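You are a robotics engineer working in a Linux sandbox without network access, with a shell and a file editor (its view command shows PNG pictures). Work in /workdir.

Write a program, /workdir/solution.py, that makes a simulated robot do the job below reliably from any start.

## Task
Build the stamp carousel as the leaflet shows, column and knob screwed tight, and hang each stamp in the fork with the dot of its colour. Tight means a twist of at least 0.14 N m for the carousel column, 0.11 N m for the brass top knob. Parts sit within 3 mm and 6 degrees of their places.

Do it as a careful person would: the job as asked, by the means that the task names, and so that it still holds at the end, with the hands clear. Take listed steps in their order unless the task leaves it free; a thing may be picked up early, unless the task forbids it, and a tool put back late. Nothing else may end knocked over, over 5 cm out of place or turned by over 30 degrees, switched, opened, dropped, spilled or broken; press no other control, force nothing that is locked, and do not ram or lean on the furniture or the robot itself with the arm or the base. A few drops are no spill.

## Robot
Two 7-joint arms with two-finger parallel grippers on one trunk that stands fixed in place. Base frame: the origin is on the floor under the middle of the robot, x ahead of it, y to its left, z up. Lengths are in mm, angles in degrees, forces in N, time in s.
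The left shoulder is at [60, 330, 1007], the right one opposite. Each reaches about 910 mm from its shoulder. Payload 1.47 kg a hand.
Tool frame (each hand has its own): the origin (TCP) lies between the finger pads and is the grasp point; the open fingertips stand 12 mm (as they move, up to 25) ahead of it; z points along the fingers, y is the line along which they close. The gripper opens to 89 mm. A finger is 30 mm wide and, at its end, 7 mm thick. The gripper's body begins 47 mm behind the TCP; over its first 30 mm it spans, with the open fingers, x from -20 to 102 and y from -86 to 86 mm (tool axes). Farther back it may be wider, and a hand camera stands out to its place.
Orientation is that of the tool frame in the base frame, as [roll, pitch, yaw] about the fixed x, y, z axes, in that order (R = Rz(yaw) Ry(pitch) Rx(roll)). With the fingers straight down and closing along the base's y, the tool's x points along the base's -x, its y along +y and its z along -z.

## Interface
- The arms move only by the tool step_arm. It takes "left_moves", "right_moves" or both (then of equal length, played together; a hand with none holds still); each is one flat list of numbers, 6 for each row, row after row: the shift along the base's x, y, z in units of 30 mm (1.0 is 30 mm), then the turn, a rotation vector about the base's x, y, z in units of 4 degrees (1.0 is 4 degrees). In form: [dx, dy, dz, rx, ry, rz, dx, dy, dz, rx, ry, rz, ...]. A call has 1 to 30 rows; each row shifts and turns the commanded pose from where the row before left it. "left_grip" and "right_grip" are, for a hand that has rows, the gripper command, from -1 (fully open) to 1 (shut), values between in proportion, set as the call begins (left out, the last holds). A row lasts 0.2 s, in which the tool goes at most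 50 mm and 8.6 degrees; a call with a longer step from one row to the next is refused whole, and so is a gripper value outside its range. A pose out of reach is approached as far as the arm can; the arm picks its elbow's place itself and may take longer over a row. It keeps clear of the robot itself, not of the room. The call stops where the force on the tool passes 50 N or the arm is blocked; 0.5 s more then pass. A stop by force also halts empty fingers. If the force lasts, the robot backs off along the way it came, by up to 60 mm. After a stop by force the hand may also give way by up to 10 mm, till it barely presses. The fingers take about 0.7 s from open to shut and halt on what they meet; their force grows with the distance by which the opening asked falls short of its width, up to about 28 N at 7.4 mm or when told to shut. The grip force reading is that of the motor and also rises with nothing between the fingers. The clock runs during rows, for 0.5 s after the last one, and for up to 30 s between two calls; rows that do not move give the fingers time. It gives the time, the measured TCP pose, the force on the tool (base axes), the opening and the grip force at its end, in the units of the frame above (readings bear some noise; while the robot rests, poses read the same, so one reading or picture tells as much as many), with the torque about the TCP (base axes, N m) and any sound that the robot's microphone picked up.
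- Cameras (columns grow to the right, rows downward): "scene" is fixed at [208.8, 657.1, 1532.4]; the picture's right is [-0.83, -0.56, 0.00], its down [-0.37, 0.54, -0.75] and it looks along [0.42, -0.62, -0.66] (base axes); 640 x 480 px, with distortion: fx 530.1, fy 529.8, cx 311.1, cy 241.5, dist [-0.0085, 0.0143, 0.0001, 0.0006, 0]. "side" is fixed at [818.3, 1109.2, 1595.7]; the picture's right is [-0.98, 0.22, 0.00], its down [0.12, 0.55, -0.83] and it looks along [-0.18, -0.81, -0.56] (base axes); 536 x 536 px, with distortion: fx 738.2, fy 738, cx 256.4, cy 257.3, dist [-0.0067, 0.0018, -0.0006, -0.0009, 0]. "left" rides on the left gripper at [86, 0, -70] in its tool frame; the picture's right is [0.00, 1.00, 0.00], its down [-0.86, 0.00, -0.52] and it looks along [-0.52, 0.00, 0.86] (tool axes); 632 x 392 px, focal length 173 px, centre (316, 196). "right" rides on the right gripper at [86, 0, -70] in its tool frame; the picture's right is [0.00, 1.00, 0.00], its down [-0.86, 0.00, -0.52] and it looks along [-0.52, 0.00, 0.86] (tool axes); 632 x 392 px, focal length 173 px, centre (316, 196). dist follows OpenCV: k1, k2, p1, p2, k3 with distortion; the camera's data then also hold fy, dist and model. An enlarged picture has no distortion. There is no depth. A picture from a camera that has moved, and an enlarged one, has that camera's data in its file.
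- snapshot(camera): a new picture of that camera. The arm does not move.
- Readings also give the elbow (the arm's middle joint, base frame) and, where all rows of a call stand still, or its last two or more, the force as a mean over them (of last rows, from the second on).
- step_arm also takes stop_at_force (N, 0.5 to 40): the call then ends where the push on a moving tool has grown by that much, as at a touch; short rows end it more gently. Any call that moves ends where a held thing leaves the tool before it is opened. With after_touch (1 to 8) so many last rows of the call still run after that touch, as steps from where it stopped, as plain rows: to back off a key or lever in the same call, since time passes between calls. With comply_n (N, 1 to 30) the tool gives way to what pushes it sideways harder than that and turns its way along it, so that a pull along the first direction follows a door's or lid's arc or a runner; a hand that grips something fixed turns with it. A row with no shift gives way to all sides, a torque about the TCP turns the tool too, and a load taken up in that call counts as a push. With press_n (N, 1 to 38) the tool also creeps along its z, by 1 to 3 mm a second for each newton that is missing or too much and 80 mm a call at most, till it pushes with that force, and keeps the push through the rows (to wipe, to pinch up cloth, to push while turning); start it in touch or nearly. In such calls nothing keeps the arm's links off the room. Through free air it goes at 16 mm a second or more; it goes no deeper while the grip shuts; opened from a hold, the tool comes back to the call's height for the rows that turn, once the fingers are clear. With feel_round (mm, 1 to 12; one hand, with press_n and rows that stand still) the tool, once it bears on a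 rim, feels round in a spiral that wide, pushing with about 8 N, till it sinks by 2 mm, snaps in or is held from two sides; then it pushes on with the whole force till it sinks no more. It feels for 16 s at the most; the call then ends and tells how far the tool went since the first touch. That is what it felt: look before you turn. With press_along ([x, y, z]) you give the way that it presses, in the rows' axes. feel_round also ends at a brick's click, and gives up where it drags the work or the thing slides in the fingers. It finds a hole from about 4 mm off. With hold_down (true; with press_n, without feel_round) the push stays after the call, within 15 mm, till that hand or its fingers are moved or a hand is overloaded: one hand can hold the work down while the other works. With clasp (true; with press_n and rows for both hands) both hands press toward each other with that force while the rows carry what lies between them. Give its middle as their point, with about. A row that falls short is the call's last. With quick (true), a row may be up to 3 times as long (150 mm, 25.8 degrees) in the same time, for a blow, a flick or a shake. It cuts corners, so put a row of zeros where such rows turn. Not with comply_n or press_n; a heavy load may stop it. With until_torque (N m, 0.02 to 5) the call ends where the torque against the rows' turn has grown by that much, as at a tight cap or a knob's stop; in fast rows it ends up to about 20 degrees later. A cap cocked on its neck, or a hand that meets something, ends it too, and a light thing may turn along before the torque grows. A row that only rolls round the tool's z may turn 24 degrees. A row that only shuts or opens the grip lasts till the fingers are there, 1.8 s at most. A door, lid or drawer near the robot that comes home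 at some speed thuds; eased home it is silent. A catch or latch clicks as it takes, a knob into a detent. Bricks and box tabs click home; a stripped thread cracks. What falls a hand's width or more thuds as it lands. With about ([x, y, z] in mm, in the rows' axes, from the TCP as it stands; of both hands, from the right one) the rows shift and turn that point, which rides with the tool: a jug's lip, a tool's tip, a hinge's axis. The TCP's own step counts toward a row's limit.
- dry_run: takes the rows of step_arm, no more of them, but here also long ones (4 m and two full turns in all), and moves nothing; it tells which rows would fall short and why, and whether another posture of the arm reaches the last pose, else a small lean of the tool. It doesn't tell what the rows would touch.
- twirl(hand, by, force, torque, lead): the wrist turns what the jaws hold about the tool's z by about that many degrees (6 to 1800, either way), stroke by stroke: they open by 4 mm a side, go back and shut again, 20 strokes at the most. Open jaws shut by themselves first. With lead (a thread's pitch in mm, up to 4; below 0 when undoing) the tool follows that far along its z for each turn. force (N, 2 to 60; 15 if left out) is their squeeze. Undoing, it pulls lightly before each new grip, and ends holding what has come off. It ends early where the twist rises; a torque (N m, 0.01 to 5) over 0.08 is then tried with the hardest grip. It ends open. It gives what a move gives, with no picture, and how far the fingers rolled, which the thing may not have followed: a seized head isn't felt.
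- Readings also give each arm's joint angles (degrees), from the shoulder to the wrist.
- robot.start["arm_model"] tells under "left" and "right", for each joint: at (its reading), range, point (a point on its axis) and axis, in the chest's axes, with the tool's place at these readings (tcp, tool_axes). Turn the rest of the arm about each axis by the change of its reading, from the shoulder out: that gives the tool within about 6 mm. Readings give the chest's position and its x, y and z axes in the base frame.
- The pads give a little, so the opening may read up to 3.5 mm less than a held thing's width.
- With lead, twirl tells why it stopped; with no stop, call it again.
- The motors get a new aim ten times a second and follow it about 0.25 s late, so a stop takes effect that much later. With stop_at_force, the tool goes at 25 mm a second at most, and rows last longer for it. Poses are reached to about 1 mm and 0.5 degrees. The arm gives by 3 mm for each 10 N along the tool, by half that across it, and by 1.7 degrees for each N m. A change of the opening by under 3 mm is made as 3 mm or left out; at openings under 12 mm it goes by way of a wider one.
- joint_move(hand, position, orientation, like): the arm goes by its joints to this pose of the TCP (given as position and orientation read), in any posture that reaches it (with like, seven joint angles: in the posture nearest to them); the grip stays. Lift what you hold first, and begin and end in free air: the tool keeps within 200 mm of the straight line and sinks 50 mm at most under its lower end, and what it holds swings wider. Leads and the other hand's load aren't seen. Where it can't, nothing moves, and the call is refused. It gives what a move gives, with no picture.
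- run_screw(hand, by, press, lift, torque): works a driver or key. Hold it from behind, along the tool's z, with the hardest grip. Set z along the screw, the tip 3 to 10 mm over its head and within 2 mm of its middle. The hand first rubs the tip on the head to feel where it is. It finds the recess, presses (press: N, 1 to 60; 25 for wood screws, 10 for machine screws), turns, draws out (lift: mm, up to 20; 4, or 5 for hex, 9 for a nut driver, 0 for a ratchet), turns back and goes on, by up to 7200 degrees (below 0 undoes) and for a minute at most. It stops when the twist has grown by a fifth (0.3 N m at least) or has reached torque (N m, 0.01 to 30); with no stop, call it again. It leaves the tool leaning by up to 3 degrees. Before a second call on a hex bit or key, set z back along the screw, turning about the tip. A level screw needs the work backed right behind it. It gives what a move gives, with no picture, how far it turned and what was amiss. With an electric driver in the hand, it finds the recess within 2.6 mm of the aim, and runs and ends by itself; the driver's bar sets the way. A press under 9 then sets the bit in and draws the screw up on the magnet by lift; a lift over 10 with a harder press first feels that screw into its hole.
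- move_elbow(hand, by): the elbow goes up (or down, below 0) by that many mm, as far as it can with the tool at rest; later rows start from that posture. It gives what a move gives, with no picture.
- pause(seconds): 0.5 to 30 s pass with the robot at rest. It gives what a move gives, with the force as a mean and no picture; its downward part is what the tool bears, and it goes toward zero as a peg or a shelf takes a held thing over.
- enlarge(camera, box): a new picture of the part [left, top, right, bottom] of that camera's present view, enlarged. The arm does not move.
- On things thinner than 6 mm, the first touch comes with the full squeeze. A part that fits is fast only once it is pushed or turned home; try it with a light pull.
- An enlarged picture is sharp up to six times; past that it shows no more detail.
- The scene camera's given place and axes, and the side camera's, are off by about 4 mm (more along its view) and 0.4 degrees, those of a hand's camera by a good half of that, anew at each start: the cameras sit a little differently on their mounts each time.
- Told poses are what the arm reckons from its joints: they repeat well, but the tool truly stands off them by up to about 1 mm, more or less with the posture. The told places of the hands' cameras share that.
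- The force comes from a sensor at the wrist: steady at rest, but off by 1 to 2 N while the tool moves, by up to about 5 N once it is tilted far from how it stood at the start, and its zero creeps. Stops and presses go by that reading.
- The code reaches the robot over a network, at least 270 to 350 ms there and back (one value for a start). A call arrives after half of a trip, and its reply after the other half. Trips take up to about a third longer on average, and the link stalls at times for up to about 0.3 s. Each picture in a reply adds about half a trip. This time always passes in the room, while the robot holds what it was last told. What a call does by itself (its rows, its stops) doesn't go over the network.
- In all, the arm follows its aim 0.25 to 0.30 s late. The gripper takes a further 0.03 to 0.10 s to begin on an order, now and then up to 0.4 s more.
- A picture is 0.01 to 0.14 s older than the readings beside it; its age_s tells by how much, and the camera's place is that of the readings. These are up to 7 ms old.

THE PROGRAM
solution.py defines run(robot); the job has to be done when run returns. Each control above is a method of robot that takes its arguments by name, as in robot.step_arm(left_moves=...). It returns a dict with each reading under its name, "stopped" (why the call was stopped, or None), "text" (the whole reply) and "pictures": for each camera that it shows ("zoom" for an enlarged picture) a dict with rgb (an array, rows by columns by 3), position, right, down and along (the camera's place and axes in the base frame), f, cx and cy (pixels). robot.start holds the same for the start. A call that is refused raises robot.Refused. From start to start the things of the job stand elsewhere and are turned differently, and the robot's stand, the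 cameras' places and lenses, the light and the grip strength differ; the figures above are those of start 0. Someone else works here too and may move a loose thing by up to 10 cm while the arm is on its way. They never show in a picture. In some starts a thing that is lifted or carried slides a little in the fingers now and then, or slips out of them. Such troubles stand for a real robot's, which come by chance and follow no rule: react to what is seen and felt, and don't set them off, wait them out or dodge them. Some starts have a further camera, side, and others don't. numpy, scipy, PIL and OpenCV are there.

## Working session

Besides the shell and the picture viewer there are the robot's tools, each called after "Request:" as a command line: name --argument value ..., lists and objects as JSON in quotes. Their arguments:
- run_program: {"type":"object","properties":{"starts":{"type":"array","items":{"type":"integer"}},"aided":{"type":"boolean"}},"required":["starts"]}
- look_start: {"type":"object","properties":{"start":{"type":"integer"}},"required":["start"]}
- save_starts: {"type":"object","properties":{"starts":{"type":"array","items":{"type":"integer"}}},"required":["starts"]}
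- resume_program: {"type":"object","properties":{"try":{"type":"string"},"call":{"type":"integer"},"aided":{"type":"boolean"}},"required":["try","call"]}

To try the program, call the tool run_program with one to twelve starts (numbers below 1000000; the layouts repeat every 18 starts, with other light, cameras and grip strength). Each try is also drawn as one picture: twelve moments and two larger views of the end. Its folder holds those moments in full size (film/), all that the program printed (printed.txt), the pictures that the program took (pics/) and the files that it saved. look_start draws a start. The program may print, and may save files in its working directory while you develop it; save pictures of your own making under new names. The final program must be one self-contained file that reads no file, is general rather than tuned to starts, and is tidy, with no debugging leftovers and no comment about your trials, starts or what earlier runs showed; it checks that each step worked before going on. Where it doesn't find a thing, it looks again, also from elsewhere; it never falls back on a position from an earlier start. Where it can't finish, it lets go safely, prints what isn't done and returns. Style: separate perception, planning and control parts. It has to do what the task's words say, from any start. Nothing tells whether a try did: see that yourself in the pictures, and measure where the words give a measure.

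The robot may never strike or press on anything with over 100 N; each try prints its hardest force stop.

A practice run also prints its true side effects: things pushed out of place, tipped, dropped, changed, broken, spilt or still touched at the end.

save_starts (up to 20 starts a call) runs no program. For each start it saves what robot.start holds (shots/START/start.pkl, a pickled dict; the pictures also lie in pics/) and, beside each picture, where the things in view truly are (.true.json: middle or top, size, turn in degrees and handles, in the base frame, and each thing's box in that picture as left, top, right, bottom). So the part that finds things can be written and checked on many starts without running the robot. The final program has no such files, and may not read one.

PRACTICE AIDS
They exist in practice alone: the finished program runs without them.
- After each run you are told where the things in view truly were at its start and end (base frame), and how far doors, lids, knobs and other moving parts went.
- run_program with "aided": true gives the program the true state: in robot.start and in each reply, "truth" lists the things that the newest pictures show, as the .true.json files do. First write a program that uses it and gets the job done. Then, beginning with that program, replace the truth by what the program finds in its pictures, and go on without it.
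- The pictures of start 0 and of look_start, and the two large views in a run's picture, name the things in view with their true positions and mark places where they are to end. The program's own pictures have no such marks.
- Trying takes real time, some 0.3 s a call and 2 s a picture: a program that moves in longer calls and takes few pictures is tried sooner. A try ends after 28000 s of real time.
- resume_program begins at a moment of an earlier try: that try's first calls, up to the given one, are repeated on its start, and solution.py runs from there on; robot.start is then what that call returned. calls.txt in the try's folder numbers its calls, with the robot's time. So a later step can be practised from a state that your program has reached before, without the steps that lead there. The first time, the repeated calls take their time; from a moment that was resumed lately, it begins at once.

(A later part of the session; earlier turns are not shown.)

```bash
cd /workdir && sed -n 1,330p src/p3*.py
```

```text
# ======================================================================================
# Planning: reach, clearance, routes, viewpoints, grasps and resting spots
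# ======================================================================================

WRIST_BACK, WRIST_ASIDE, UPPER_ARM, FOREARM, REACH = 246.4, 76.0, 297.6, 351.2, 640.0
AMPLE = 30.0                    # clearances are counted up to this
LEANS = (0, 10, 20, 30, 40, 50)
SPINS = np.arange(0, 360, 15)
ENTRY_RING, ENTRY_LIFT = 100.0, 10.0    # where a stamp begins its way into the fork
CARRY_HEIGHTS = (23, 42, 64, 90, 120, 150, 180, 215)    # of a part's underside over the table
# What a part can catch on, from the top down: the height over its seat, and how near it must be to pass.
RIMS = {"column": ((14.0, 0.6),), "wheel": ((33.0, 2.3), (22.0, 0.4)), "knob": ((11.0, 0.6),)}


class Crowded(Trouble):
    """No hand can get at a part as things stand."""


class Posture:
    """The arm's shape at a stack of hand poses, with the elbow up."""

    def __init__(self, hand, poses):
        tool = tool_frame(poses)
        along = tool[:, :3, 2]
        flange = tool[:, :3, 3] - WRIST_BACK * along - SHOULDERS[hand]
        forearm = unit(flange * (1, 1, 0)) - 0.05 * UP
        for _ in range(3):
            outward = unit(forearm - dot(forearm, along) * along)
            wrist = flange - WRIST_ASIDE * outward
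            span = np.linalg.norm(wrist, axis=1, keepdims=True)
            bend = np.arccos(np.clip((FOREARM ** 2 + span ** 2 - UPPER_ARM ** 2) / (2 * FOREARM * span), -1, 1))
            pitch = np.arcsin(wrist[:, 2:] / span) - bend - np.radians(12.75)
            level = unit(wrist * (1, 1, 0))
            forearm = level * np.cos(pitch) + UP * np.sin(pitch)
        self.span, self.level, self.forearm, self.wrist = span[:, 0], level, forearm, wrist + SHOULDERS[hand]
        self.wrist_bend = np.degrees(np.arccos(np.clip(dot(forearm, along)[:, 0], -1, 1)))
        self.wrist_roll = np.degrees(np.arccos(np.clip(dot(outward, tool[:, :3, 0])[:, 0], -1, 1)))
        bent_to = unit(along - dot(along, forearm) * forearm)
        overhand = dot(bent_to, level * np.sin(pitch) - UP * np.cos(pitch))[:, 0] > 0.2
        self.regular = (self.wrist_bend > 14) & overhand & (self.span > 280)
        self.reachable = self.regular & (self.span < REACH) & (self.wrist_roll < 150)

    @property
    def strain(self):
        return (2 * ramp(self.span, REACH - 25, REACH) + 2 * ramp(self.wrist_roll, 100, 150)
                + self.wrist_roll / 180 + 2 * ramp(self.wrist_bend, 30, 14))


def bearing(hand, place):
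    return np.degrees(np.arctan2(place[1] - SHOULDERS[hand][1], place[0] - SHOULDERS[hand][0]))


def unwound(hand, q):
    """The same pose with its azimuth within half a turn of the arm's own direction."""
    toward = bearing(hand, q)
    return np.r_[q[:3], toward + wrap(q[3] - toward), q[4]]


def within_reach(hand, poses):
    """The poses drawn toward the shoulder by as much as they lie out of reach."""
    poses = np.array(poses, float)
    for _ in range(3):
        posture = Posture(hand, poses)
        poses[:, :3] -= posture.level * 1.05 * np.maximum(posture.span - REACH, 0)[:, None]
    return poses


def loaded_skin(opening, load):
    skin = hand_skin(int(round(opening)))
    return np.concatenate([skin, carry(load[1], load[0].skin)]) if load else skin


def clearance(scene, hand, poses, opening, load=None, without=()):
    """For each pose: the least gap between hand, forearm or load and all that stands about."""
    if len(poses) > 100:
        return np.concatenate([clearance(scene, hand, poses[k:k + 100], opening, load, without)
                               for k in range(0, len(poses), 100)])
    skin, posture = loaded_skin(opening, load), Posture(hand, poses)
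    forearm = posture.wrist[:, None] - posture.forearm[:, None] * np.arange(0, 240, 30)[:, None]
    points = np.concatenate([carry(tool_frame(poses), skin), forearm], 1)
    girth = np.tile(np.r_[np.zeros(len(skin)), np.full(forearm.shape[1], 58.0)], len(poses))
    owner = np.repeat(np.arange(len(poses)), points.shape[1])
    points = points.reshape(-1, 3)
    bottom = points[:, 2] - girth
    gaps = np.minimum(bottom.reshape(len(poses), -1).min(1) - scene.floor(), AMPLE)
    for part in scene.placed([*without, load and load[0]]):
        corners = carry(part.pose, np.concatenate([solid.corners for solid in part.bulk]))
        low, high = corners.min(0) - AMPLE, corners.max(0) + AMPLE
        near = np.flatnonzero(bottom < high[2])
        for axis in (1, 0):
            along = points[near, axis]
            near = near[(along + girth[near] > low[axis]) & (along - girth[near] < high[axis])]
        if len(near):
            local = carry(inverse(part.pose), points[near])
            np.minimum.at(gaps, owner[near], np.min([s.distance(local) for s in part.bulk], 0) - girth[near])
    wall = (scene.wall() - points[:, 0] - girth).reshape(len(poses), -1).min(1)
    return np.minimum(gaps, wall)


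def measure(poses, stride, swing):
    """The length walked along these poses, in steps of so many mm or degrees."""
    steps = np.diff(poses, axis=0)
    lengths = np.maximum(np.linalg.norm(steps[:, :3], axis=1) / stride, np.hypot(steps[:, 3], steps[:, 4]) / swing)
    return np.r_[0, np.cumsum(lengths + 1e-9)]


def resample(poses, walked, stops):
    return np.stack([np.interp(stops, walked, column) for column in np.transpose(poses)], -1)


def refine(corners):
    """Poses close enough together for checking the clearance along a route."""
    walked = measure(corners, 9, 4)
    return resample(corners, walked, np.linspace(0, walked[-1], int(walked[-1]) + 3))


def plan_route(scene, hand, start, goal, opening, load=None):
    """Poses from start to goal: up, across and down, where possible over all the loose things."""
    goal = unwound(hand, goal)
    hang = start[2] - carry(tool_frame(start), loaded_skin(opening, load))[:, 2].min()
    is_far = np.linalg.norm(goal[:2] - start[:2]) > 40
    wanted = min(20.0, clearance(scene, hand, np.array([start, goal]), opening, load).min() - 1)
    routes = []
    for rise, inward in itertools.product((0, 25, 50, 80, 120, 170, 230), (0, 90, 180)):
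        height = max(start[2], goal[2]) + rise
        above = [np.r_[q[:2], height, q[3:]] for q in (start, goal)]
        middle = shifted((above[0] + above[1]) / 2, (-inward, 0, 0))
        corners = np.array([start, above[0], middle, above[1], goal])
        too_low = max(0.0, scene.tallest_loose(load) + 15 + hang - height) * is_far
        off_table = max(0.0, -scene.inland(middle)) if load else 0.0
        routes.append((measure(corners, 1, np.inf)[-1] + 4 * (too_low + off_table), corners))
    if not is_far:
        routes.append((0.0, np.array([start, goal])))
    best = (-np.inf, None)
    for _, corners in sorted(routes, key=lambda route: route[0]):
        poses = refine(corners)
        poses[1:-1] = within_reach(hand, poses[1:-1])
        if Posture(hand, poses[1:-1]).regular.all():
            gap = clearance(scene, hand, poses[1:-1], opening, load).min()
            if gap >= wanted:
                return poses
            best = best_of([best, (gap, poses)])
    if best[0] < min(4.0, wanted):
        raise Trouble("there is no free way for the %s hand" % hand)
    return best[1]


def has_route(scene, hand, start, goal, width, load):
    try:
        plan_route(scene, hand, unwound(hand, start), goal, width, load)
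    except Trouble:
        return False
    return True


def drop_risk(scene, part, spots, heights=0.0):
    """How badly the part may end up if it falls at these spots: off the table, or against the leaflet."""
    scatter = 10 + 0.3 * (heights + part.height / 2)
    return (40 * np.exp(-np.maximum(scene.inland(spots) + 25, 0) / scatter)
            + 12 * np.exp(-np.maximum(scene.off_leaflet(spots), 0) / scatter / 1.5))


def cheapest_path(points, costs, first, last):
    """The flat indices along the cheapest path through a lattice with a cost for each mm; or None."""
    index, points, costs = np.arange(costs.size).reshape(costs.shape), points.reshape(-1, 3), costs.ravel()
    padded = np.pad(index, 1, constant_values=-1)
    neighbours = [np.roll(padded, step, (0, 1, 2))[1:-1, 1:-1, 1:-1] for step in itertools.product((-1, 0, 1), repeat=3)]
    starts, ends = np.tile(index.ravel(), len(neighbours)), np.ravel(neighbours)
    usable = (ends > starts) & np.isfinite(costs[starts] + costs[ends])
    starts, ends = starts[usable], ends[usable]
    weights = (np.linalg.norm(points[starts] - points[ends], axis=1) + 0.1) * (costs[starts] + costs[ends])
    graph = coo_matrix((weights, (starts, ends)), shape=(costs.size, costs.size))
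    onward, path = dijkstra(graph, directed=False, indices=last, return_predecessors=True)[1], [first]
    while path[-1] >= 0 and path[-1] != last:
        path.append(onward[path[-1]])
    return path if path[-1] == last else None


def plan_low_route(scene, hand, start, goal, opening, load):
    """Poses from start to goal that keep the load low, round the other things and off the table's edges."""
    goal = unwound(hand, goal)
    way = (goal - start)[:3] * (1, 1, 0)
    count = int(round(np.linalg.norm(way) / 22))
    if count == 0:
        return plan_route(scene, hand, start, goal, opening, load)
    ground = TABLE + start[2] - carry(tool_frame(start) @ load[1], load[0].corners)[:, 2].min()
    levels = [z for z in ground + np.array(CARRY_HEIGHTS) if min(abs(z - start[2]), abs(z - goal[2])) > 8]
    levels = np.unique([start[2], goal[2], *levels])
    ahead, aside, up = np.meshgrid(np.arange(-3, count + 4) / count, np.arange(-8, 9) * 22, levels, indexing="ij")
    points = start[:3] + np.stack([ahead, aside, up - start[2]], -1) @ [way, unit(np.cross(UP, way)), UP]
    gone, left = (np.linalg.norm(points - q[:3], axis=-1).ravel() for q in (start, goal))
    poses = np.c_[points.reshape(-1, 3), start[3:] + np.outer(gone / (gone + left), goal[3:] - start[3:])]
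    ends, posture = [gone.argmin(), left.argmin()], Posture(hand, poses)
    usable = posture.regular & (posture.span < REACH + 3) & (gone + left < 22 * count + 420)
    usable[ends], gaps = True, np.full(len(poses), -np.inf)
    gaps[usable] = clearance(scene, hand, poses[usable], opening, load)
    least = min(6.0, gaps[ends].min() - 1)
    heights = np.maximum(poses[:, 2] - ground, 0)
    beside = np.min([detour(poses[:, :3], [part.spot]) - part.radius for part in scene.placed([scene.leaflet])], 0)
    overhang = ramp(beside - load[0].radius, 25, 0) * ramp(heights, CARRY_HEIGHTS[0], 64)
    costs = 1 + heights / 15 + drop_risk(scene, load[0], poses[:, :3], heights) + 12 * overhang + 25 * ramp(gaps, 17, 5)
    costs[gaps < least] = np.inf
    for _ in range(12):
        path = cheapest_path(points, costs.reshape(ahead.shape), *ends)
        if path is None:
            break
        route = refine(poses[path])
        gaps = clearance(scene, hand, route, opening, load)
        if gaps.min() >= least:
            return route
        nearest = np.argsort(np.linalg.norm(poses[path, :3] - route[gaps.argmin(), :3], axis=1))[:2]
        costs[np.take(path, nearest)] *= 3
    return plan_route(scene, hand, start, goal, opening, load)


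def slant(direction, slope):
    """The unit vector that rises at a slope toward a direction."""
    return heading(direction) * np.cos(np.radians(slope)) + UP * np.sin(np.radians(slope))


def plan_viewpoint(scene, hand, view, part, wish, distance, tilts, sight=None, sides=()):
    """A hand pose from which the camera sees the part well, turned and tilted much as wished.

    The camera stands over the part, unless the wished direction of the part in the picture
    (down, right) is given as sight, or the sides from which it should be seen."""
    targets = carry(part.pose, part.landmarks)
    middle = (targets.min(0) + targets.max(0)) / 2
    options = np.array(list(itertools.product(
        (0, -25, 25, -50, 50, -90, 90, -130, 130), tilts, (1, 1.2, 1.45, 1.8),
        (-42, -34, -26, -14, 0), (0, -20, 20, -40, 40))), float)
    turn, tilt, far, down, right = options.T
    poses = np.c_[np.zeros((len(options), 3)), wish[3] + turn, tilt]
    eyes = tool_frame(poses) @ CAMERA_MOUNT
    rays = unit(np.c_[np.tan(np.radians(right)), np.tan(np.radians(down)), np.ones(len(options))])
    rays = np.einsum("nij,nj->ni", eyes[:, :3, :3], rays)
    poses[:, :3] = middle - distance * far[:, None] * rays - eyes[:, :3, 3]
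    posture = Posture(hand, poses)
    cost = np.abs(turn) / 25 + np.abs(tilt - wish[4]) / 10 + 6 * (far - 1) + posture.strain / 2
    if sight:
        cost += np.hypot(down - sight[0], right - sight[1]) / 10
    elif sides:
        cost += 90 * (1 + (rays @ np.transpose(sides)).min(1)) + np.abs(right) / 30
    else:
        cost += 12 * (1 + rays[:, 2]) + np.abs(right) / 20
    is_over_all = poses[:, 2] > scene.tallest_loose(None) + 40
    order = [k for k in np.argsort(cost) if posture.reachable[k] and (is_over_all[k] or not sides)]
    best = (np.inf, None)
    for first in range(0, len(order), 30):
        batch = order[first:first + 30]
        for k, gap in zip(batch, clearance(scene, hand, poses[batch], view.opening, view.load)):
            if cost[k] >= best[0]:
                return best[1]
            if gap > 15:
                trial = View(view.camera, tool_frame(poses[k]), view.opening, view.load)
                hidden = 1 - trial.shows(trial.cover(scene, part), targets).mean()
                best = min(best, (cost[k] + 20 * hidden, poses[k]), key=lambda option: option[0])
    if best[1] is None:
        raise Trouble("the %s hand can't get a view of the %s" % (hand, part.name))
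    return best[1]


def opening_for(part, width=None):
    """How far the fingers open for a part that stands, or for one that lies and is this wide."""
    return part.width + 22.0 if width is None else min(width + 16.0, 89.0)


def hover_for(part):
    """How far over its grasp the hand waits and looks."""
    return 55.0 if part.pose is not None and part.is_fallen else part.height - part.lowest_tip + 28.0


def grasp_frame(part, lean, spin):
    """The part's frame in the tool's, held as deep as the fingertips' lower corner allows."""
    sine, cosine = np.sin(np.radians(lean)), np.cos(np.radians(lean))
    aside = -10 * sine
    depth = FINGERTIP - (part.grip_height - part.lowest_tip - (12 + aside) * sine) / cosine
    tool = tool_frame((0, 0, part.grip_height, spin, lean)) @ frame((-aside, 0, -min(depth, FINGERTIP - 3)))
    return inverse(tool)


def holding_pose(part, pose, grasp):
    """The hand pose that brings the held part to this pose; exact at the point where it joins."""
    joint = np.array([0, 0, STAMP_HANG - 10 if part.name.endswith("stamp") else 0.0])
    q = tool_pose(pose @ inverse(grasp))
    return shifted(q, carry(pose, joint) - carry(tool_frame(q) @ grasp, joint))


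def stage_costs(scene, hand, part, poses, stages, spare=0.0, caution=0.0, opening=None):
    """The cost of working at each pose, infinite where it can't be done.

    The stages are the shifts from the pose that the hand must reach too. Spare is reach kept in
    reserve, caution the cost of a close shave."""
    cost, opening = (poses[:, 4] / 10) ** 2, opening_for(part) if opening is None else opening
    for shift in stages:
        posture = Posture(hand, poses + np.r_[shift, 0, 0])
        cost = cost + np.where(posture.reachable & (posture.span < REACH - spare), posture.strain / len(stages), np.inf)
    for shift in stages:
        alive = np.flatnonzero(np.isfinite(cost))
        if len(alive):
            gaps = clearance(scene, hand, poses[alive] + np.r_[shift, 0, 0], opening, without=[part])
            tightness = 4 * ramp(gaps, 20, 0) / len(stages) + caution * ramp(gaps, 7, 1)
            cost[alive] += np.where(gaps > 1.0 + spare / 8, tightness, np.inf)
    return cost


def grasp_costs(scene, hand, part, pose, stages, leans, **options):
    """stage_costs for each lean (rows) and spin (columns) of the hand on the part at this pose."""
    cost = np.full((len(LEANS), len(SPINS)), np.inf)
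    for row, lean in enumerate(LEANS):
        if lean in leans:
            poses = np.array([tool_pose(pose @ inverse(grasp_frame(part, lean, spin))) for spin in SPINS])
            cost[row] = stage_costs(scene, hand, part, poses, stages, **options)
    return cost


def table_costs(scene, hand, part, pose, spare=0.0):
    return grasp_costs(scene, hand, part, pose, [0 * UP, hover_for(part) * UP], LEANS, spare=spare, caution=25)


def entry_shift(scene, seat):
    """From a stamp's seat to where it begins its way in."""
    return unit((seat[:3, 3] - scene.wheel.place) * (1, 1, 0)) * (ENTRY_RING - FORK_RING) + ENTRY_LIFT * UP


def seat_costs(scene, hand, part):
    seat = scene.seat(part)
    if part in scene.stamps:
        stages = [0 * UP, entry_shift(scene, seat), entry_shift(scene, seat) + 55 * UP, 35 * UP]
        return grasp_costs(scene, hand, part, seat, stages, LEANS[:4])
```

```bash
cd /workdir && sed -n 331,600p src/p3*.py; cat src/p4*.py
```

```text
    stages = [0 * UP, (RIMS[part.name][0][0] + 12) * UP]
    return grasp_costs(scene, hand, part, seat, stages, LEANS[:3] if part is scene.wheel else (0,))


def room(scene, part, spots):
    """For each spot on the table: how far it is from the other things, and from where stamps will hang."""
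    gaps = [np.linalg.norm((spots - scene.foot.place)[..., :2], axis=-1) - 105,
            np.linalg.norm((spots - scene.loading_spot())[..., :2], axis=-1) - 10,
            scene.off_leaflet(spots)]
    for other in scene.placed(without=[part, scene.leaflet]):
        gaps += [np.linalg.norm((spots - point)[..., :2], axis=-1) - other.radius
                 for point in carry(other.pose, other.spine)]
    return np.min(gaps, 0)


def detour(spots, places):
    return sum(np.linalg.norm((spots - place)[..., :2], axis=-1) for place in places)


def free_spots(scene, part, *near):
    """(drawback, spot) for the free spots on the table, the best first: safe, and near to these places."""
    spots = grid(620, 22) + (WORK_AREA[0], 0, TABLE)
    spots = spots[scene.inland(spots) > min(part.radius, 30)]
    spots = spots[room(scene, part, spots) > part.radius + 25]
    costs = detour(spots, near) / 50 + 0.7 * drop_risk(scene, part, spots)
    return [(costs[k] - costs.min(), spots[k]) for k in np.argsort(costs)]


class Transfer:
    """One carry: which hand takes the part how, and the pose at which it lets go."""

    def __init__(self, hand, grasp, target, is_final=False, width=None):
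        self.hand, self.grasp, self.target, self.is_final = hand, grasp, target, is_final
        self.width = width      # between the fingers, of a part that lies


def turn_table(first, second):
    """Costs of two works with one grasp, by (lean, spin at the first, turn of the part between)."""
    return np.stack([first + np.roll(second, -k, 1) for k in range(len(SPINS))], -1)


def cheapest(costs, hands):
    """(cost, hand, lean, spin, turn) of the least entry among the hands' turn tables."""
    index = np.unravel_index(np.argmin(costs), costs.shape)
    return costs[index], hands[index[0]], LEANS[index[1]], SPINS[index[2]], SPINS[index[3]]


def plan_transfer(scene, part, turn_costs, bias, keep_off=None):
    """The next carry of a part: to its seat if one grasp does for both ends, else to a spot between.

    turn_costs rates each turn of the part on its seat, bias each (hand, lean, spin). With keep_off,
    the part only has to get away from that thing."""
    hands = list(SHOULDERS)
    takes = [table_costs(scene, hand, part, part.pose) + bias[k] for k, hand in enumerate(hands)]
    best = (np.inf, None)
    goal = scene.loading_spot() if part in scene.stamps else scene.foot.spot
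    spots = free_spots(scene, part, part.spot, goal, goal)
    if keep_off:
        spots = [(cost, spot) for cost, spot in spots if np.linalg.norm(spot - keep_off.spot) > 125 + part.radius]
    else:
        seat = scene.seat(part)
        puts = [seat_costs(scene, hand, part) for hand in hands]
        cost, hand, lean, spin, turn = cheapest(np.array(list(map(turn_table, takes, puts))) + turn_costs, hands)
        best = (cost, Transfer(hand, grasp_frame(part, lean, spin), seat @ frame(yaw=turn), True))
    usable = 0
    for drawback, spot in spots:
        if best[0] < 18 + drawback or usable == 30:
            break
        leaves = [table_costs(scene, hand, part, frame(spot), spare=8.0) for hand in hands]
        costs = np.array(list(map(turn_table, takes, leaves)))
        if not keep_off:
            onward = np.array(list(map(turn_table, puts, leaves))).min((0, 1, 2))
            costs = costs + np.min([np.roll(onward, k) + turn_costs[k] for k in range(len(SPINS))], 0)
        cost, hand, lean, spin, turn = cheapest(costs, hands)
        usable += np.isfinite(cost)
        cost += 14 + drawback
        if cost < best[0]:
            best = (cost, Transfer(hand, grasp_frame(part, lean, spin), frame(spot, turn)))
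    if not np.isfinite(best[0]):
        raise Crowded("no grasp can bring the %s to its place" % part.name)
    return best[1]


def rests(scene, hand, load, width, tilt, spots):
    """Poses, the best first, at which the hand at this tilt can put down its load on one of the first spots."""
    part, grasp = load
    tool = tool_frame((0, 0, 0, 0, tilt))
    bottom = carry(tool @ grasp, part.corners)[:, 2].min()
    drop = max(0.0, bottom + 1 - carry(tool, hand_skin(int(width)))[:, 2].min())
    stance = frame((drop - bottom) * UP - carry(tool @ grasp, part.balance * UP) * (1, 1, 0)) @ tool @ grasp
    turns, found = np.array([frame(yaw=azimuth) @ stance for azimuth in SPINS]), []
    for drawback, spot in spots if drop < 6 else ():
        targets = frame(spot) @ turns
        poses, spines = np.array([tool_pose(target @ inverse(grasp)) for target in targets]), carry(targets, part.spine)
        costs = stage_costs(scene, hand, part, poses, [0 * UP, 60 * UP], 8.0, 10, min(width + 22, 89))
        costs += drawback + 0.5 * drop_risk(scene, part, spines).max(1)
        costs[(room(scene, part, spines).min(1) < part.radius + 15) | (scene.inland(spines).min(1) < 10)] = np.inf
        found += [(costs[k], targets[k]) for k in np.argsort(costs)[::3] if np.isfinite(costs[k])]
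        if len(found) > 40:
            break
    return [target for _, target in sorted(found, key=lambda option: option[0])]


def plan_rest(scene, hand, q, width, load):
    """A pose on the table near the hand at which it can put down its load, upright if possible."""
    can_stand = abs(load[1][1, 2]) < 0.2
    for tilt in [tool_pose(inverse(load[1]))[4]] * int(can_stand) + [q[4]]:
        for target in rests(scene, hand, load, width, tilt, free_spots(scene, load[0], q[:3], q[:3])):
            return target
    raise Trouble("there is no room to put down the " + load[0].name)


def lying_grasps(scene, part, height, turn):
    """(cost, hand, hand pose, width) for each way to take a fallen part at this place on its axis."""
    along = np.degrees(np.arctan2(part.pose[1, 2], part.pose[0, 2])) + turn
    width = part.width if part.is_upside_down else part.breadth(height, heading(along + 90))
    azimuths = SPINS[::2] if part.is_upside_down else (along, along + 180)
    options = np.array(list(itertools.product(azimuths, range(-45, 71, 5), (0, 4, 8), (4, 6, 9))), float)
    azimuth, tilt, aside, depth = options.T
    poses = np.c_[np.zeros((len(options), 3)), azimuth, tilt]
    held = np.c_[-np.sign(tilt) * aside, 0 * aside, fingertip(width) - depth]
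    poses[:, :3] = carry(part.pose, height * UP) - np.einsum("nij,nj->ni", tool_frame(poses)[:, :3, :3], held)
    skin, found = carry(tool_frame(poses), hand_skin(int(width))), []
    for hand in SHOULDERS:
        costs = stage_costs(scene, hand, part, poses, [0 * UP, hover_for(part) * UP], 0, 10, opening_for(part, width))
        costs += aside / 4 + 24 / depth
        costs[skin[..., 2].min(1) < TABLE + part.heights[0] + 1.5] = np.inf
        best = costs.reshape(-1, 9).argmin(1) + np.arange(0, len(costs), 9)
        found += [(costs[k], hand, poses[k], width) for k in best if np.isfinite(costs[k])]
    return found


def lying_transfers(scene, part, hand, q, width, tilt, spots):
    """The carries in which the hand takes a fallen part at this pose and puts it down at this tilt."""
    load = part, inverse(tool_frame(q)) @ part.pose
    for target in rests(scene, hand, load, width, tilt, spots):
        if has_route(scene, hand, raised(q, 40), raised(holding_pose(part, target, load[1]), 30), width, load):
            yield Transfer(hand, load[1], target, width=width)


def plan_tipping(scene, part, doubt):
    """A carry in which the hand tips a fallen part upright, or onto its side if it is upside down; or None."""
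    options, spots = [], free_spots(scene, part, part.place, part.place)
    for cost, hand, q, width in lying_grasps(scene, part, part.balance, 0):
        way = np.sign(heading(q[3]) @ part.pose[:3, 2])
        tilts = q[4] + np.array((-70, 70) if part.is_upside_down else [way * lean_of(part.pose)])
        options += [(cost + (tilt / 10) ** 2 + doubt(), hand, q, width, tilt) for tilt in tilts if -50 < tilt < 76]
    for _, *option in sorted(options, key=lambda option: option[0])[:8]:
        for plan in lying_transfers(scene, part, *option, spots):
            return plan
    return None


def plan_righting(scene, part, doubt):
    """The next carry of a fallen part: tipping it up, or else laying it where that can be done."""
    plan = plan_tipping(scene, part, doubt)
    if plan:
        return plan
    spots = [(drawback + 8 * ramp(room(scene, part, spot), 130, 50), spot)
             for drawback, spot in free_spots(scene, part, part.place)[::2]]
    spots.sort(key=lambda option: option[0])
    holds = [(part.balance, 0)] + ([] if part.is_upside_down else part.other_holds)
    options = [(cost + 6 * rank + doubt(), *option) for rank, hold in enumerate(holds)
               for cost, *option in lying_grasps(scene, part, *hold)]
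    for _, hand, q, width in sorted(options, key=lambda option: option[0])[:5]:
        for plan in itertools.islice(lying_transfers(scene, part, hand, q, width, q[4], spots), 16):
            fallen, part.pose = part.pose, plan.target
            onward, part.pose = plan_tipping(scene, part, doubt), fallen
            if onward:
                return plan
    raise Crowded("the fallen %s can't be stood up" % part.name)


def plan_retake(scene, part, doubt):
    """The hand and the grasp for a part that is on the carousel, but not as it should be."""
    hands, turn = list(SHOULDERS), yaw_of(scene.seat(part)) - yaw_of(part.pose)
    costs = np.array([seat_costs(scene, hand, part) for hand in hands])
    if part in scene.stamps:
        costs = costs + np.roll(costs, -int(round(turn / 15)), 2)
    cost, hand, lean, spin, _ = cheapest((costs + doubt(costs.shape))[..., None], hands)
    if not np.isfinite(cost):
        raise Crowded("no hand can get at the " + part.name)
    return hand, grasp_frame(part, lean, spin) @ frame(yaw=-turn)


def plan_loading_side(scene):
    """The side of the carousel on which stamps are best hung: near them, in easy reach, off the table's edges."""
    bare, stamps = Scene(), [stamp for stamp in scene.stamps if stamp.pose is not None]
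    bare.leaflet.pose, bare.wheel.pose, bare.table_rim = scene.leaflet.pose, scene.seat(scene.wheel), scene.table_rim
    takes = [np.mean([min(table_costs(bare, hand, stamp, stamp.pose).min(), 20) for stamp in stamps] or 0)
             for hand in SHOULDERS]
    costs = []
    for direction in SPINS:
        bare.forks[COLOURS[0]] = direction
        entry = scene.foot.spot + (ENTRY_RING + 15) * heading(direction)
        puts = [seat_costs(bare, hand, bare.stamps[0]).min() for hand in SHOULDERS]
        way = np.mean([np.linalg.norm(stamp.spot - entry) for stamp in stamps] or 0)
        costs.append(min(np.add(takes, puts)) + drop_risk(scene, bare.stamps[0], entry, 90.0) + way / 25)
    return SPINS[np.argmin(costs)]


def swung(scene, q, turn):
    """The hand's poses on an arc about the wheel's axis."""
    axis, turns = scene.wheel.place, np.linspace(0, turn, int(abs(turn) / 4) + 2)
    return np.array([np.r_[carry(frame(axis, each), q[:3] - axis), q[3] + each, q[4]] for each in turns])


def plan_wheel_turn(scene, hand, q, stamp):
    """By how much to turn the wheel with the stamp held in its fork, so that an empty one faces the loading side."""
    waiting = [other for other in scene.stamps if other is not stamp and not other.mounted]
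    options = [(0.0, 0.0)] if not waiting else []
    for turn in np.arange(-90.0, 91.0, 5.0) if waiting else ():
        arc = swung(scene, unwound(hand, q), turn)
        poses = np.array([*arc, raised(arc[-1], -ENTRY_LIFT), raised(arc[-1], 30)])
        posture, mounted = Posture(hand, poses), [part for part in scene.placed() if part.mounted]
        is_free = posture.reachable.all() and clearance(scene, hand, poses, opening_for(stamp), without=mounted).min() > 8
        if is_free or turn == 0:
            miss = min(scene.off_loading_side(other, turn) + 30 * other.is_lost for other in waiting)
            options.append((miss / 5 + abs(turn) / 20 + posture.strain[-1], turn))
    return min(options)[1]


def plan_upright(scene, part, hand_now):
    """The hand, and its upright pose on the part's axis, from which it can turn the part both ways."""
    options = []
    for hand in SHOULDERS:
        q = tool_pose(part.pose @ inverse(grasp_frame(part, 0, 0)))
        q[3:] = bearing(hand, q), 0.0
        poses = np.array([q + (0, 0, 0, turn, 0) for turn in range(-135, 136, 45)])
        cost = stage_costs(scene, hand, part, poses, [0 * UP]).max()
        options.append((cost + 5 * (hand != hand_now), hand, q))
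    cost, hand, q = min(options, key=lambda option: option[0])
    if not np.isfinite(cost):
        raise Trouble("no hand can stand upright over the " + part.name)
    return hand, q


class PegSearch:
    """Where a peg may stand from its measured place, given the spots at which the part has caught.

    The gaps tell for each rim, from the top down, how near the part must be to pass it."""

    def __init__(self, gaps):
        self.gaps, self.spots = gaps, grid(3.5, 0.125)
        distance = np.linalg.norm(self.spots, axis=1)
        self.belief = np.exp(-(distance / 0.6) ** 2 / 2) + 0.06 * np.exp(-(distance / 1.4) ** 2 / 2)

    def best_offset(self):
        side = int(np.sqrt(len(self.spots)))
        chance = cv2.GaussianBlur(self.belief.reshape(side, side), (0, 0), 0.7 * self.gaps[-1] / 0.125)
        return self.spots[chance.argmax()]

    def note_catch(self, offset, rim):
        distance = np.linalg.norm((self.spots - offset)[:, :2], axis=1)
        passes = [0.02 + 0.93 * ramp(distance, 1.25 * gap + 0.1, 0.75 * gap - 0.1) for gap in self.gaps]
        self.belief *= np.prod(passes[:rim] + [1 - passes[rim]], 0)
        self.belief /= self.belief.max()

# ======================================================================================
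# Control: one arm's moves, grips and pictures
# ======================================================================================

STILL = [0.0] * 6
SIDE_STIFFNESS = 6.7            # N for each mm that the arm gives across the tool


class Arm:
    def __init__(self, robot, hand, readings):
        self.robot, self.hand, self.readings = robot, hand, readings
        self.camera = Camera()
        self.load = None        # (part, its frame in the tool's) while something is held
        self.grip_width = 0.0   # the opening with which it is held
        self.aim = self.tool    # the commanded pose, from which the rows count
        model = robot.start["arm_model"][hand]
        self.roll_sense = np.sign(np.dot(model["axis"][6], model["tool_axes"][2]))

    def call(self, control, **arguments):
        try:
            reply = getattr(self.robot, control)(**arguments)
        except self.robot.Refused as refusal:
            raise Trouble("%s was refused: %s" % (control, refusal))
        self.readings.update(reply)
        return reply

    def reading(self, name):
        return np.array(self.readings[self.hand + "_" + name], float)

    @property
    def opening(self):
        return float(self.reading("width"))

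    @property
    def tool(self):
        roll, pitch, yaw = self.reading("orientation")
        return frame(self.reading("position"), yaw, pitch, roll)

    @property
    def q(self):
        """The hand's commanded pose, with the azimuth on the turn that the wrist's last joint is on."""
        q = tool_pose(self.aim)
        guess = bearing(self.hand, q) - self.roll_sense * self.reading("joint angles")[6]
        q[3] = guess + wrap(q[3] - guess)
        return q

    @property
    def view(self):
        return View(self.camera, self.tool, self.opening, self.load)

    def twist(self):
        """The torque on the tool about its own z."""
        return float(self.reading("wrist_torque") @ self.tool[:3, 2])

    def play(self, poses, rests=2, **options):
        """Go through the poses, one a row. Returns why the move was stopped, or None."""
        tools = np.concatenate([self.aim[None], tool_frame(poses)])
        turns = Rotation.from_matrix(tools[1:, :3, :3] @ tools[:-1, :3, :3].transpose(0, 2, 1))
        rows = np.c_[np.diff(tools[:, :3, 3], axis=0) / 30, turns.as_rotvec(degrees=True) / 4].tolist()
        rows += [STILL] * rests
        for first in range(0, len(rows), 30):
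            moves = {self.hand + "_moves": [value for row in rows[first:first + 30] for value in row]}
            stopped = self.call("step_arm", **moves, **options)["stopped"]
            if stopped:
                break
        # Single readings scatter more than the arm strays, so they correct the aim only in part.
        error = inverse(tools[-1]) @ self.tool
        error = np.r_[error[:3, 3], Rotation.from_matrix(error[:3, :3]).as_rotvec(degrees=True)]
        is_astray = stopped or np.linalg.norm(error[:3]) > 3 or np.linalg.norm(error[3:]) > 2
        share = 0.3 + 0.7 * ramp(np.linalg.norm(error[:3]), 0.6, 1.2) if rests == 2 else 0.0
        self.aim = self.tool if is_astray else tools[-1] @ nudge(error * share)
        self.check_load()
        return stopped

    def check_load(self):
        """Fingers that have closed further have lost the part, or hold a thinner piece of it higher up."""
        if not self.load or self.opening > self.grip_width - 5:
            return
        (part, grasp), self.grip_width = self.load, self.opening
        if self.opening > 3 and lean_of(self.tool @ grasp) < 30:
            self.load = part, grasp @ frame(-part.sinkage(self.opening) * UP)
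            raise Trouble("the %s slid far in the fingers" % part.name)
        below = on_table(carry(self.tool @ grasp, part.balance * UP))
        self.load, part.pose, part.is_lost = None, frame(below, yaw_of(self.tool @ grasp)), True
        raise Trouble("the %s slipped out of the fingers" % part.name)

    def follow(self, route, stride=36.0):
        """Go along a route in free air, starting and ending softly."""
        walked = measure(route, stride, 7.0)
        count = int(np.ceil(walked[-1] + 1.5))
        pace = np.minimum(np.minimum(np.arange(1, count + 1), np.arange(count, 0, -1)) / 2.3, 1)
        stopped = self.play(resample(route, walked, walked[-1] * np.cumsum(pace) / pace.sum()))
        if stopped or np.linalg.norm(self.q[:3] - route[-1][:3]) > 6 or abs(wrap(self.q[3] - route[-1][3])) > 4:
            raise Trouble("the %s hand did not get there (%s)" % (self.hand, stopped))

    def line(self, goal, stride):
        start = self.q
        goal = np.r_[goal[:3], start[3] + wrap(goal[3] - start[3]), goal[4]]
        return np.linspace(start, goal, int(measure(np.array([start, goal]), stride, 5.0)[-1]) + 2)

    def move(self, goal, stride=20.0):
        self.follow(self.line(goal, stride), stride)

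    def rise(self, height, stride=20.0):
        self.move(within_reach(self.hand, [raised(self.q, height)])[0], stride)

    def feel(self, goal, force=3.0, stride=1.0):
        """Move in a straight line until something is touched. Returns whether it was."""
        line = self.line(goal, stride)
        if not self.play(line[1:], rests=1, stop_at_force=force):
            return False
        way = unit(line[-1, :3] - line[0, :3])
        self.aim = tool_frame(shifted(np.r_[line[0, :3], line[-1, 3:]], way * (way @ (self.q[:3] - line[0, :3]))))
        return True

    def sink(self, height, free_force):
        """Lower the hand to this height, or as far as it goes, giving way to what pushes it sideways."""
        for _ in range(5):
            if not self.feel(np.r_[self.q[:2], height - 2.5, self.q[3:]], 3.0, 1.2) or self.q[2] < height + 1.5:
                return
            push = (self.reading("force") - free_force) * (1, 1, 0)
            self.play([shifted(self.q, push / SIDE_STIFFNESS)])

    def set_fingers(self, opening):
        command = float(np.clip(1 - 2 * opening / 89, -1, 1))
        self.call("step_arm", **{self.hand + "_moves": STILL, self.hand + "_grip": command})

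    def open(self, opening):
        self.load = None
        if abs(self.opening - opening) > 3:
            self.set_fingers(opening)

    def twirl(self, **arguments):
        reply = self.call("twirl", hand=self.hand, **arguments)
        self.aim = self.tool
        return reply

    @property
    def is_tangled(self):
        return np.abs(self.reading("joint angles")[[0, 2, 4]]).max() > 85

    def untangle(self, q):
        """Go to this pose with the arm's joints near the middle of their ranges; the way must be free air."""
        joints = self.reading("joint angles")
        easy = joints * (0, 0, 0, 1, 0, 1, 0)
        easy[0] = bearing(self.hand, q)
        if np.abs(joints - easy)[[0, 2, 4]].max() > 40:
            angles = Rotation.from_matrix(tool_frame(q)[:3, :3]).as_euler("xyz", degrees=True)
            self.call("joint_move", hand=self.hand, position=[float(x) for x in q[:3]],
                      orientation=angles.tolist(), like=easy.tolist())
            self.aim = self.tool

    def picture(self, points=None, box=None):
        """A picture enlarged on these points or on a box of the camera's view, else the whole view."""
        if points is not None:
            pixels = self.view.project(points)
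            low, high = np.clip(pixels.min(0) - 6, 0, PICTURE), np.clip(pixels.max(0) + 6, 0, PICTURE)
            half = np.array(PICTURE) / 2 * max(((high - low) / PICTURE).max(), 1 / 6)
            middle = np.clip((low + high) / 2, half, PICTURE - half)
            box = np.r_[middle - half, middle + half].round()
        if box is None:
            data = self.call("snapshot", camera=self.hand)["pictures"][self.hand]
        else:
            data = self.call("enlarge", camera=self.hand, box=[int(edge) for edge in box])["pictures"]["zoom"]
        self.check_load()
        return Picture(self.camera, data, self.opening, self.load)
```

```bash
cd /workdir && sed -n 1,330p src/p5*.py
```

```text
# ======================================================================================
# The job
# ======================================================================================

SURVEY = {"right": [(470, -60, 1120, 0, 35), (450, -330, 1120, 0, 35)],
          "left": [(450, 330, 1120, 0, 35), (470, 60, 1120, 0, 35)]}
SECOND_SURVEY = {"right": [(560, -230, 1120, 0, 35), (370, -130, 1120, 0, 35), (400, -470, 1120, 0, 35)],
                 "left": [(400, 470, 1120, 0, 35), (370, 130, 1120, 0, 35), (560, 230, 1120, 0, 35)]}
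SURVEY_BOX = (96, 0, 536, 273)
PARKED = {"left": (400, 500, 1130, 25, 0), "right": (400, -500, 1130, -25, 0)}
# For calibrating: the hand's turn and tilt, the distance, and where in the picture the foot shall lie.
FOOT_VIEWS = ((0, 30, 270, (-14, 20)), (0, 30, 370, (-26, -20)), (-110, 0, 270, None), (-60, 0, 235, None),
              (0, 0, 270, (0, 0)), (60, 0, 235, (0, 0)), (110, 0, 270, None))
FORK_SPARE, FORK_PLAY = 3.0, 1.2   # how far from its seat the fork's end is felt for, and how far the end is from it
# The thread's lead, how high over its seat the part stands when put on, and the twist that counts as tight.
THREADS = {"column": (1.25, 5.5, 0.14), "knob": (1.0, 6.0, 0.11)}


def extent(part, pose, margin=0.0):
    """Points that span a part at this pose, for framing a picture."""
    corners = carry(pose, np.concatenate([solid.corners for solid in part.marks]))
    return np.concatenate([corners + margin * heading(angle) for angle in (0, 90, 180, 270)])


class Job:
    def __init__(self, robot):
        readings = dict(robot.start)
        self.arms = {hand: Arm(robot, hand, readings) for hand in SHOULDERS}
        self.arm = None
        self.scene = Scene()
        self.uncalibrated = list(SHOULDERS)
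        self.chance = np.random.default_rng(0)
        self.unhung = list(self.scene.stamps)
        self.shaken = set()     # the stamps not seen from the side since the wheel was last turned
        self.is_troubled = False
        self.failures = 0       # in the step at hand; plans are varied the more, the more there were

    # ---- getting about ----

    def travel(self, goal):
        arm = self.arm
        plan, stride = (plan_low_route, 18.0) if arm.load else (plan_route, 36.0)
        arm.follow(plan(self.scene, arm.hand, arm.q, np.asarray(goal, float), arm.opening, arm.load), stride)

    def park(self):
        arm = self.arm
        if arm:
            try:
                self.travel(PARKED[arm.hand])
            except Trouble:
                if not arm.is_tangled or arm.q[2] < 1080:
                    raise
            arm.untangle(PARKED[arm.hand])
            self.arm = None

    def use(self, hand):
        """One arm works at a time; the other waits at its side."""
        if self.arm is not self.arms[hand] or self.arm.is_tangled:
            self.park()
            self.arm = self.arms[hand]
        return self.arm

    def nearest_arm(self, part):
        """The arm at work if it is near enough to look at the part, else the one that is nearer."""
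        spans = {hand: max(np.linalg.norm(part.place - SHOULDERS[hand]), 700) for hand in SHOULDERS}
        return self.use(min(self.this_arm_first(spans), key=spans.get))

    def this_arm_first(self, hands):
        return sorted(hands, key=lambda hand: self.arms[hand] is not self.arm)

    # ---- finding and measuring ----

    def survey(self, poses):
        pictures = []
        for hand in self.this_arm_first(poses):
            arm = self.use(hand)
            for q in poses[hand]:
                self.travel(q)
                pictures.append(arm.picture(box=SURVEY_BOX))
            if hand in self.uncalibrated:
                learn_table_tint(pictures[-len(poses[hand]):])
        return pictures

    def get_ready(self):
        """Find the leaflet and the foot, and on the foot how each hand's camera sits on its mount."""
        scene = self.scene
        for hand in self.this_arm_first(SHOULDERS):
            self.use(hand).rise(1130 - self.arm.q[2])
        pictures = self.survey(SECOND_SURVEY if self.failures % 2 else SURVEY)
        scene.leaflet.pose = scene.foot.pose = None
        scene.leaflet.pose = find_leaflet(scene, pictures)
        scene.foot.pose = find_foot_roughly(scene, pictures)
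        if scene.leaflet.pose is None or scene.foot.pose is None:
            raise Trouble("the leaflet or the foot was not found")
        for hand in self.this_arm_first(self.uncalibrated):
            self.calibrate(hand)

    def calibrate(self, hand):
        arm, scene, pictures = self.use(hand), self.scene, []
        for turn, tilt, distance, sight in FOOT_VIEWS:
            wish = (0, 0, 0, bearing(hand, scene.foot.place) + turn, tilt)
            self.travel(plan_viewpoint(scene, hand, arm.view, scene.foot, wish, distance, (tilt,), sight))
            pictures.append(arm.picture(extent(scene.foot, scene.foot.pose, 14)))
        if not calibrate_camera(scene, pictures):
            raise Trouble("the %s camera's views of the foot don't agree" % hand)
        self.uncalibrated.remove(hand)

    def take_stock(self):
        """Find all the parts, before any hand goes low."""
        scene, pictures = self.scene, []
        for poses in (SURVEY, SECOND_SURVEY):
            missing = [part for part in scene.parts if part.pose is None]
            pictures += self.survey(poses) if missing else []
            for part in missing:
                self.look_for(part, pictures, WORK_AREA)
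        if scene.column.pose is None:
            self.find(scene.column)
        scene.note_table()

    def look_for(self, part, pictures, area, stances=(UPRIGHT,), least=None):
        """Look for a part in an area of the table, and note what is seen of it."""
        found = [find_resting(self.scene, part, pictures, area, stance) for stance in stances]
        score, pose = max(found, key=lambda option: option[0] + 0.08 * (option is found[0]))
        if score < (least or part.least_clarity):
            return False
        self.note(part, pose, pictures)
        return True

    def note(self, part, pose, pictures):
        """Take over a new pose, keeping track of the label's side and the forks' colours."""
        scene, before = self.scene, part.pose
        if part in scene.stamps and lean_of(pose) > 30:
            part.label = 0.0
        elif part in scene.stamps:
            if before is not None and abs(wrap(yaw_of(pose) - yaw_of(before))) > 90:
                pose = pose @ frame(yaw=180)
            if before is None or part.is_lost or part.mismatch(pose) > 16:
                part.label = 0.0
            part.label += label_evidence(scene, part, pictures, pose)
            if part.label < 0:
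                pose, part.label = pose @ frame(yaw=180), -part.label
        if part is scene.wheel:
            pose = read_dots(scene, pictures, pose)
        if before is not None and (part.mounted or part is scene.foot):
            for other in scene.placed():
                if other in scene.stamps and other.mounted:
                    other.pose = pose @ inverse(before) @ other.pose
                elif other is not part and (other.mounted or other is scene.foot):
                    other.pose = frame(pose[:3, 3] - before[:3, 3]) @ other.pose
        part.pose, part.is_lost = pose, False

    def look_at(self, part, distance, margin, wish, sides=()):
        """A picture of a part from over it or from one of these sides, with the hand turned about as wished."""
        arm, tilts = self.arm, (0, 15, 30, 45) if sides else (0, 15, 30)
        self.travel(plan_viewpoint(self.scene, arm.hand, arm.view, part, wish, distance, tilts, sides=sides))
        return arm.picture(extent(part, part.pose, margin))

    def look_twice(self, part, distance, margin, slope=None):
        """Two pictures of a part with the hand turned either way: from over it, or at a slope from two sides."""
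        arm, pictures = self.nearest_arm(part), []
        arm.open(89)
        toward = bearing(arm.hand, part.place) + self.chance.uniform(-12, 12)
        for way in (-1, 1) if arm.q[3] < toward else (1, -1):
            sides = [slant(toward + 115 * way, slope)] if slope else ()
            pictures.append(self.look_at(part, distance, margin, (0, 0, 0, toward + 40 * way, 15), sides))
        return pictures

    def look_at_side(self, stamp, faces):
        """A picture of one of these long faces of a stamp's block: -1 for that with the label, 1 for the other."""
        arm, swing = self.nearest_arm(stamp), self.chance.uniform(-20, 20)
        sides = [slant(yaw_of(stamp.pose) + 90 * face + swing, 48) for face in faces]
        return self.look_at(stamp, 190 if stamp.mounted else 240, 20, (0, 0, 0, bearing(arm.hand, stamp.place), 20), sides)

    def look_round(self, part, radius):
        """Look for a part, standing or fallen, within a radius of where it is believed to be."""
        part.is_lost = True
        pictures = self.look_twice(part, 200 + radius, radius + part.height / 2, 66)
        return self.look_for(part, pictures, around(part.spot, radius), self.scene.stances(part))

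    def find(self, part):
        """Look for a part round where it was, then all over the table."""
        pictures = []
        if part.pose is not None and self.look_round(part, 130):
            return
        for poses in (SURVEY, SECOND_SURVEY):
            part.is_lost = True
            pictures += self.survey(poses)
            if self.look_for(part, pictures, WORK_AREA, self.scene.stances(part), 0.35) and self.look_round(part, 30):
                return
        part.is_lost = True
        raise Trouble("the %s was not found" % part.name)

    def read_label(self, stamp):
        """Look at a stamp's long faces until it is clear which one bears the label."""
        for faces in ((-1, 1), (-1,), (1,)):
            if stamp.label <= 0.6 and not stamp.is_fallen:
                if not self.look_for(stamp, [self.look_at_side(stamp, faces)], around(stamp.place, 15)):
                    self.find(stamp)

    def gone_things(self, but):
        """The loose things that are in plain view and not where they were."""
        scene, picture = self.scene, self.arm.picture()
        return [part for part in scene.placed(without=[scene.leaflet, *but])
                if not part.mounted and not part.is_lost and has_gone(scene, part, picture)]

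    def measure_load(self):
        """See how the part sits in the fingers now."""
        arm = self.arm
        part, grasp = arm.load
        score, grasp = find_in_fingers(self.scene, arm.picture(extent(part, arm.tool @ grasp, 12)))
        if score > 0.25:
            arm.load = (part, grasp)

    def measure_carousel(self, wish):
        """Measure the topmost piece of the carousel from close by; the rest goes along with it."""
        scene = self.scene
        base = scene.wheel if scene.wheel.mounted else scene.column if scene.column.mounted else scene.foot
        distance = {scene.foot: 190, scene.column: 210, scene.wheel: 150}[base]
        pictures = [self.look_at(base, distance, 12, wish + (0, 0, 0, turn, 0)) for turn in (40, -40)]
        self.note_carousel(base, pictures)

    def note_carousel(self, base, pictures):
        yaws = range(-28, 29, 4) if base is self.scene.wheel else (0,)
        score, pose = find_near(self.scene, base, pictures, base.pose, 7, yaws)
        if score < base.least_clarity:
            self.scene.foot.is_lost = True
            raise Trouble("the %s is not where it was" % base.name)
        self.note(base, pose, pictures)

    def feel_top(self, part):
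        """How high over its seat the column, the wheel or the knob is felt to be; None if it isn't there."""
        scene, believed = self.scene, part.pose
        highest = RIMS[part.name][0][0] if part.is_lost else 0.0
        part.pose = scene.seat(part) @ frame(highest * UP)
        try:
            hand, q = plan_upright(scene, part, self.arm.hand if self.arm else None)
            arm, q[2] = self.use(hand), scene.seat(part)[2, 3] + part.height + FINGERTIP
            self.travel(within_reach(hand, [raised(q, highest + 14)])[0])
            arm.open(15 if part is scene.wheel else 0)
            arm.move(raised(q, highest + 10))
            is_there = arm.feel(raised(q, -5), 2.5)
            height = arm.q[2] - q[2] if is_there else None
            arm.rise(20)
        finally:
            part.pose = believed
        return height

    def review(self, latest):
        """Look at the carousel from above and note the stamps that don't hang as they should. The latest
        is seen from the side too, and on a full wheel all are, since they may creep round while it turns."""
        scene = self.scene
        pictures = self.look_twice(scene.wheel, 190, 45)
        self.note_carousel(scene.wheel, pictures)
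        for stamp in scene.stamps:
            if stamp.mounted or stamp.is_lost:
                seat = scene.seat(stamp)
                if stamp.mounted:
                    seat = frame(seat[:3, 3], yaw_of(stamp.pose))
                below = frame(on_table(seat[:3, 3])) if stamp.mounted else stamp.pose
                stamp.mounted, stamp.is_lost = True, True
                score, pose = find_near(scene, stamp, pictures, seat, 19)
                stamp.mounted, stamp.is_lost = score > 0.35, score <= 0.35
                stamp.pose = frame(pose[:3, 3], yaw_of(seat)) if stamp.mounted else below
        due = {latest} | (self.shaken if all(stamp.mounted for stamp in scene.stamps) else set())
        for stamp in sorted(due, key=lambda stamp: (scene.forks[stamp.paint] - scene.forks[latest.paint]) % 360):
            if stamp.mounted:
                picture = self.look_at_side(stamp, (-1 if scene.misturn(stamp) < 90 else 1,))
                stamp.pose = find_hanging(scene, stamp, picture, 90 if stamp is latest else 15)
                self.shaken.discard(stamp)
        self.unhung = [stamp for stamp in scene.stamps if not scene.hangs_right(stamp)]

    # ---- taking and putting ----

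    def grip(self, part, grasp, width):
        """From over the part, go down and shut the fingers on it where it is this wide."""
        arm, opening = self.arm, self.arm.opening
        goal, middle = holding_pose(part, part.pose, grasp), inverse(grasp)[:3, 3]
        arm.move(raised(goal, hover_for(part) - 20))
        is_touched = arm.feel(goal, 4.0, 4.0)
        if is_touched and arm.q[2] > goal[2] + 5:
            mishap = "the fingers met something on the way to the " + part.name
        else:
            arm.play([raised(arm.q, 1.5) if is_touched else goal])
            grasp = inverse(arm.tool) @ part.pose
            arm.set_fingers(0)
            mishap = abs(arm.opening - width) > 3.5 and "the grip on the %s failed" % part.name
        if mishap:
            arm.open(opening)
            arm.move(raised(goal, hover_for(part)))
            part.is_lost = not part.mounted
            raise Trouble(mishap)
        arm.load, arm.grip_width = (part, frame((0, -carry(grasp, middle)[1], 0)) @ grasp), arm.opening
        part.pose, part.mounted = None, False

    def pick(self, part, plan, checked):
        """Take the part. Returns False, with the hand empty, if things stand otherwise than planned."""
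        arm, planned = self.use(plan.hand), part.pose
        arm.open(opening_for(part, plan.width))
        self.travel(raised(holding_pose(part, planned, plan.grasp), hover_for(part)))
        moved = self.gone_things(but=[part, *checked])
        if not self.look_for(part, [arm.picture(extent(part, planned, 14))], around(part.spot, 12), [part.stance()]):
            moved.append(part)
        for other in moved:
            checked.add(other)
            self.find(other)
        if moved or part.mismatch(planned) > 6:
            return False
        self.grip(part, plan.grasp, plan.width or part.width)
        arm.rise(CARRY_HEIGHTS[0], 10.0)
        self.measure_load()
        return True

    def release(self):
        """Open the fingers, note where the part stays, and rise clear of it."""
        arm = self.arm
        part, grasp = arm.load
        part.pose = arm.tool @ grasp
        arm.open(min(arm.opening + 22, 89))
        lowest = carry(arm.tool, hand_skin(int(arm.opening)))[:, 2].min()
        arm.rise(carry(part.pose, part.corners)[:, 2].max() - lowest + 18)

    def set_down(self, target):
        """Lower the held part at the target until the table bears it, and let go."""
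        arm = self.arm
        part = arm.load[0]
        self.travel(raised(holding_pose(part, target, arm.load[1]), CARRY_HEIGHTS[0]))
        self.measure_load()
        goal = holding_pose(part, target, arm.load[1])
```

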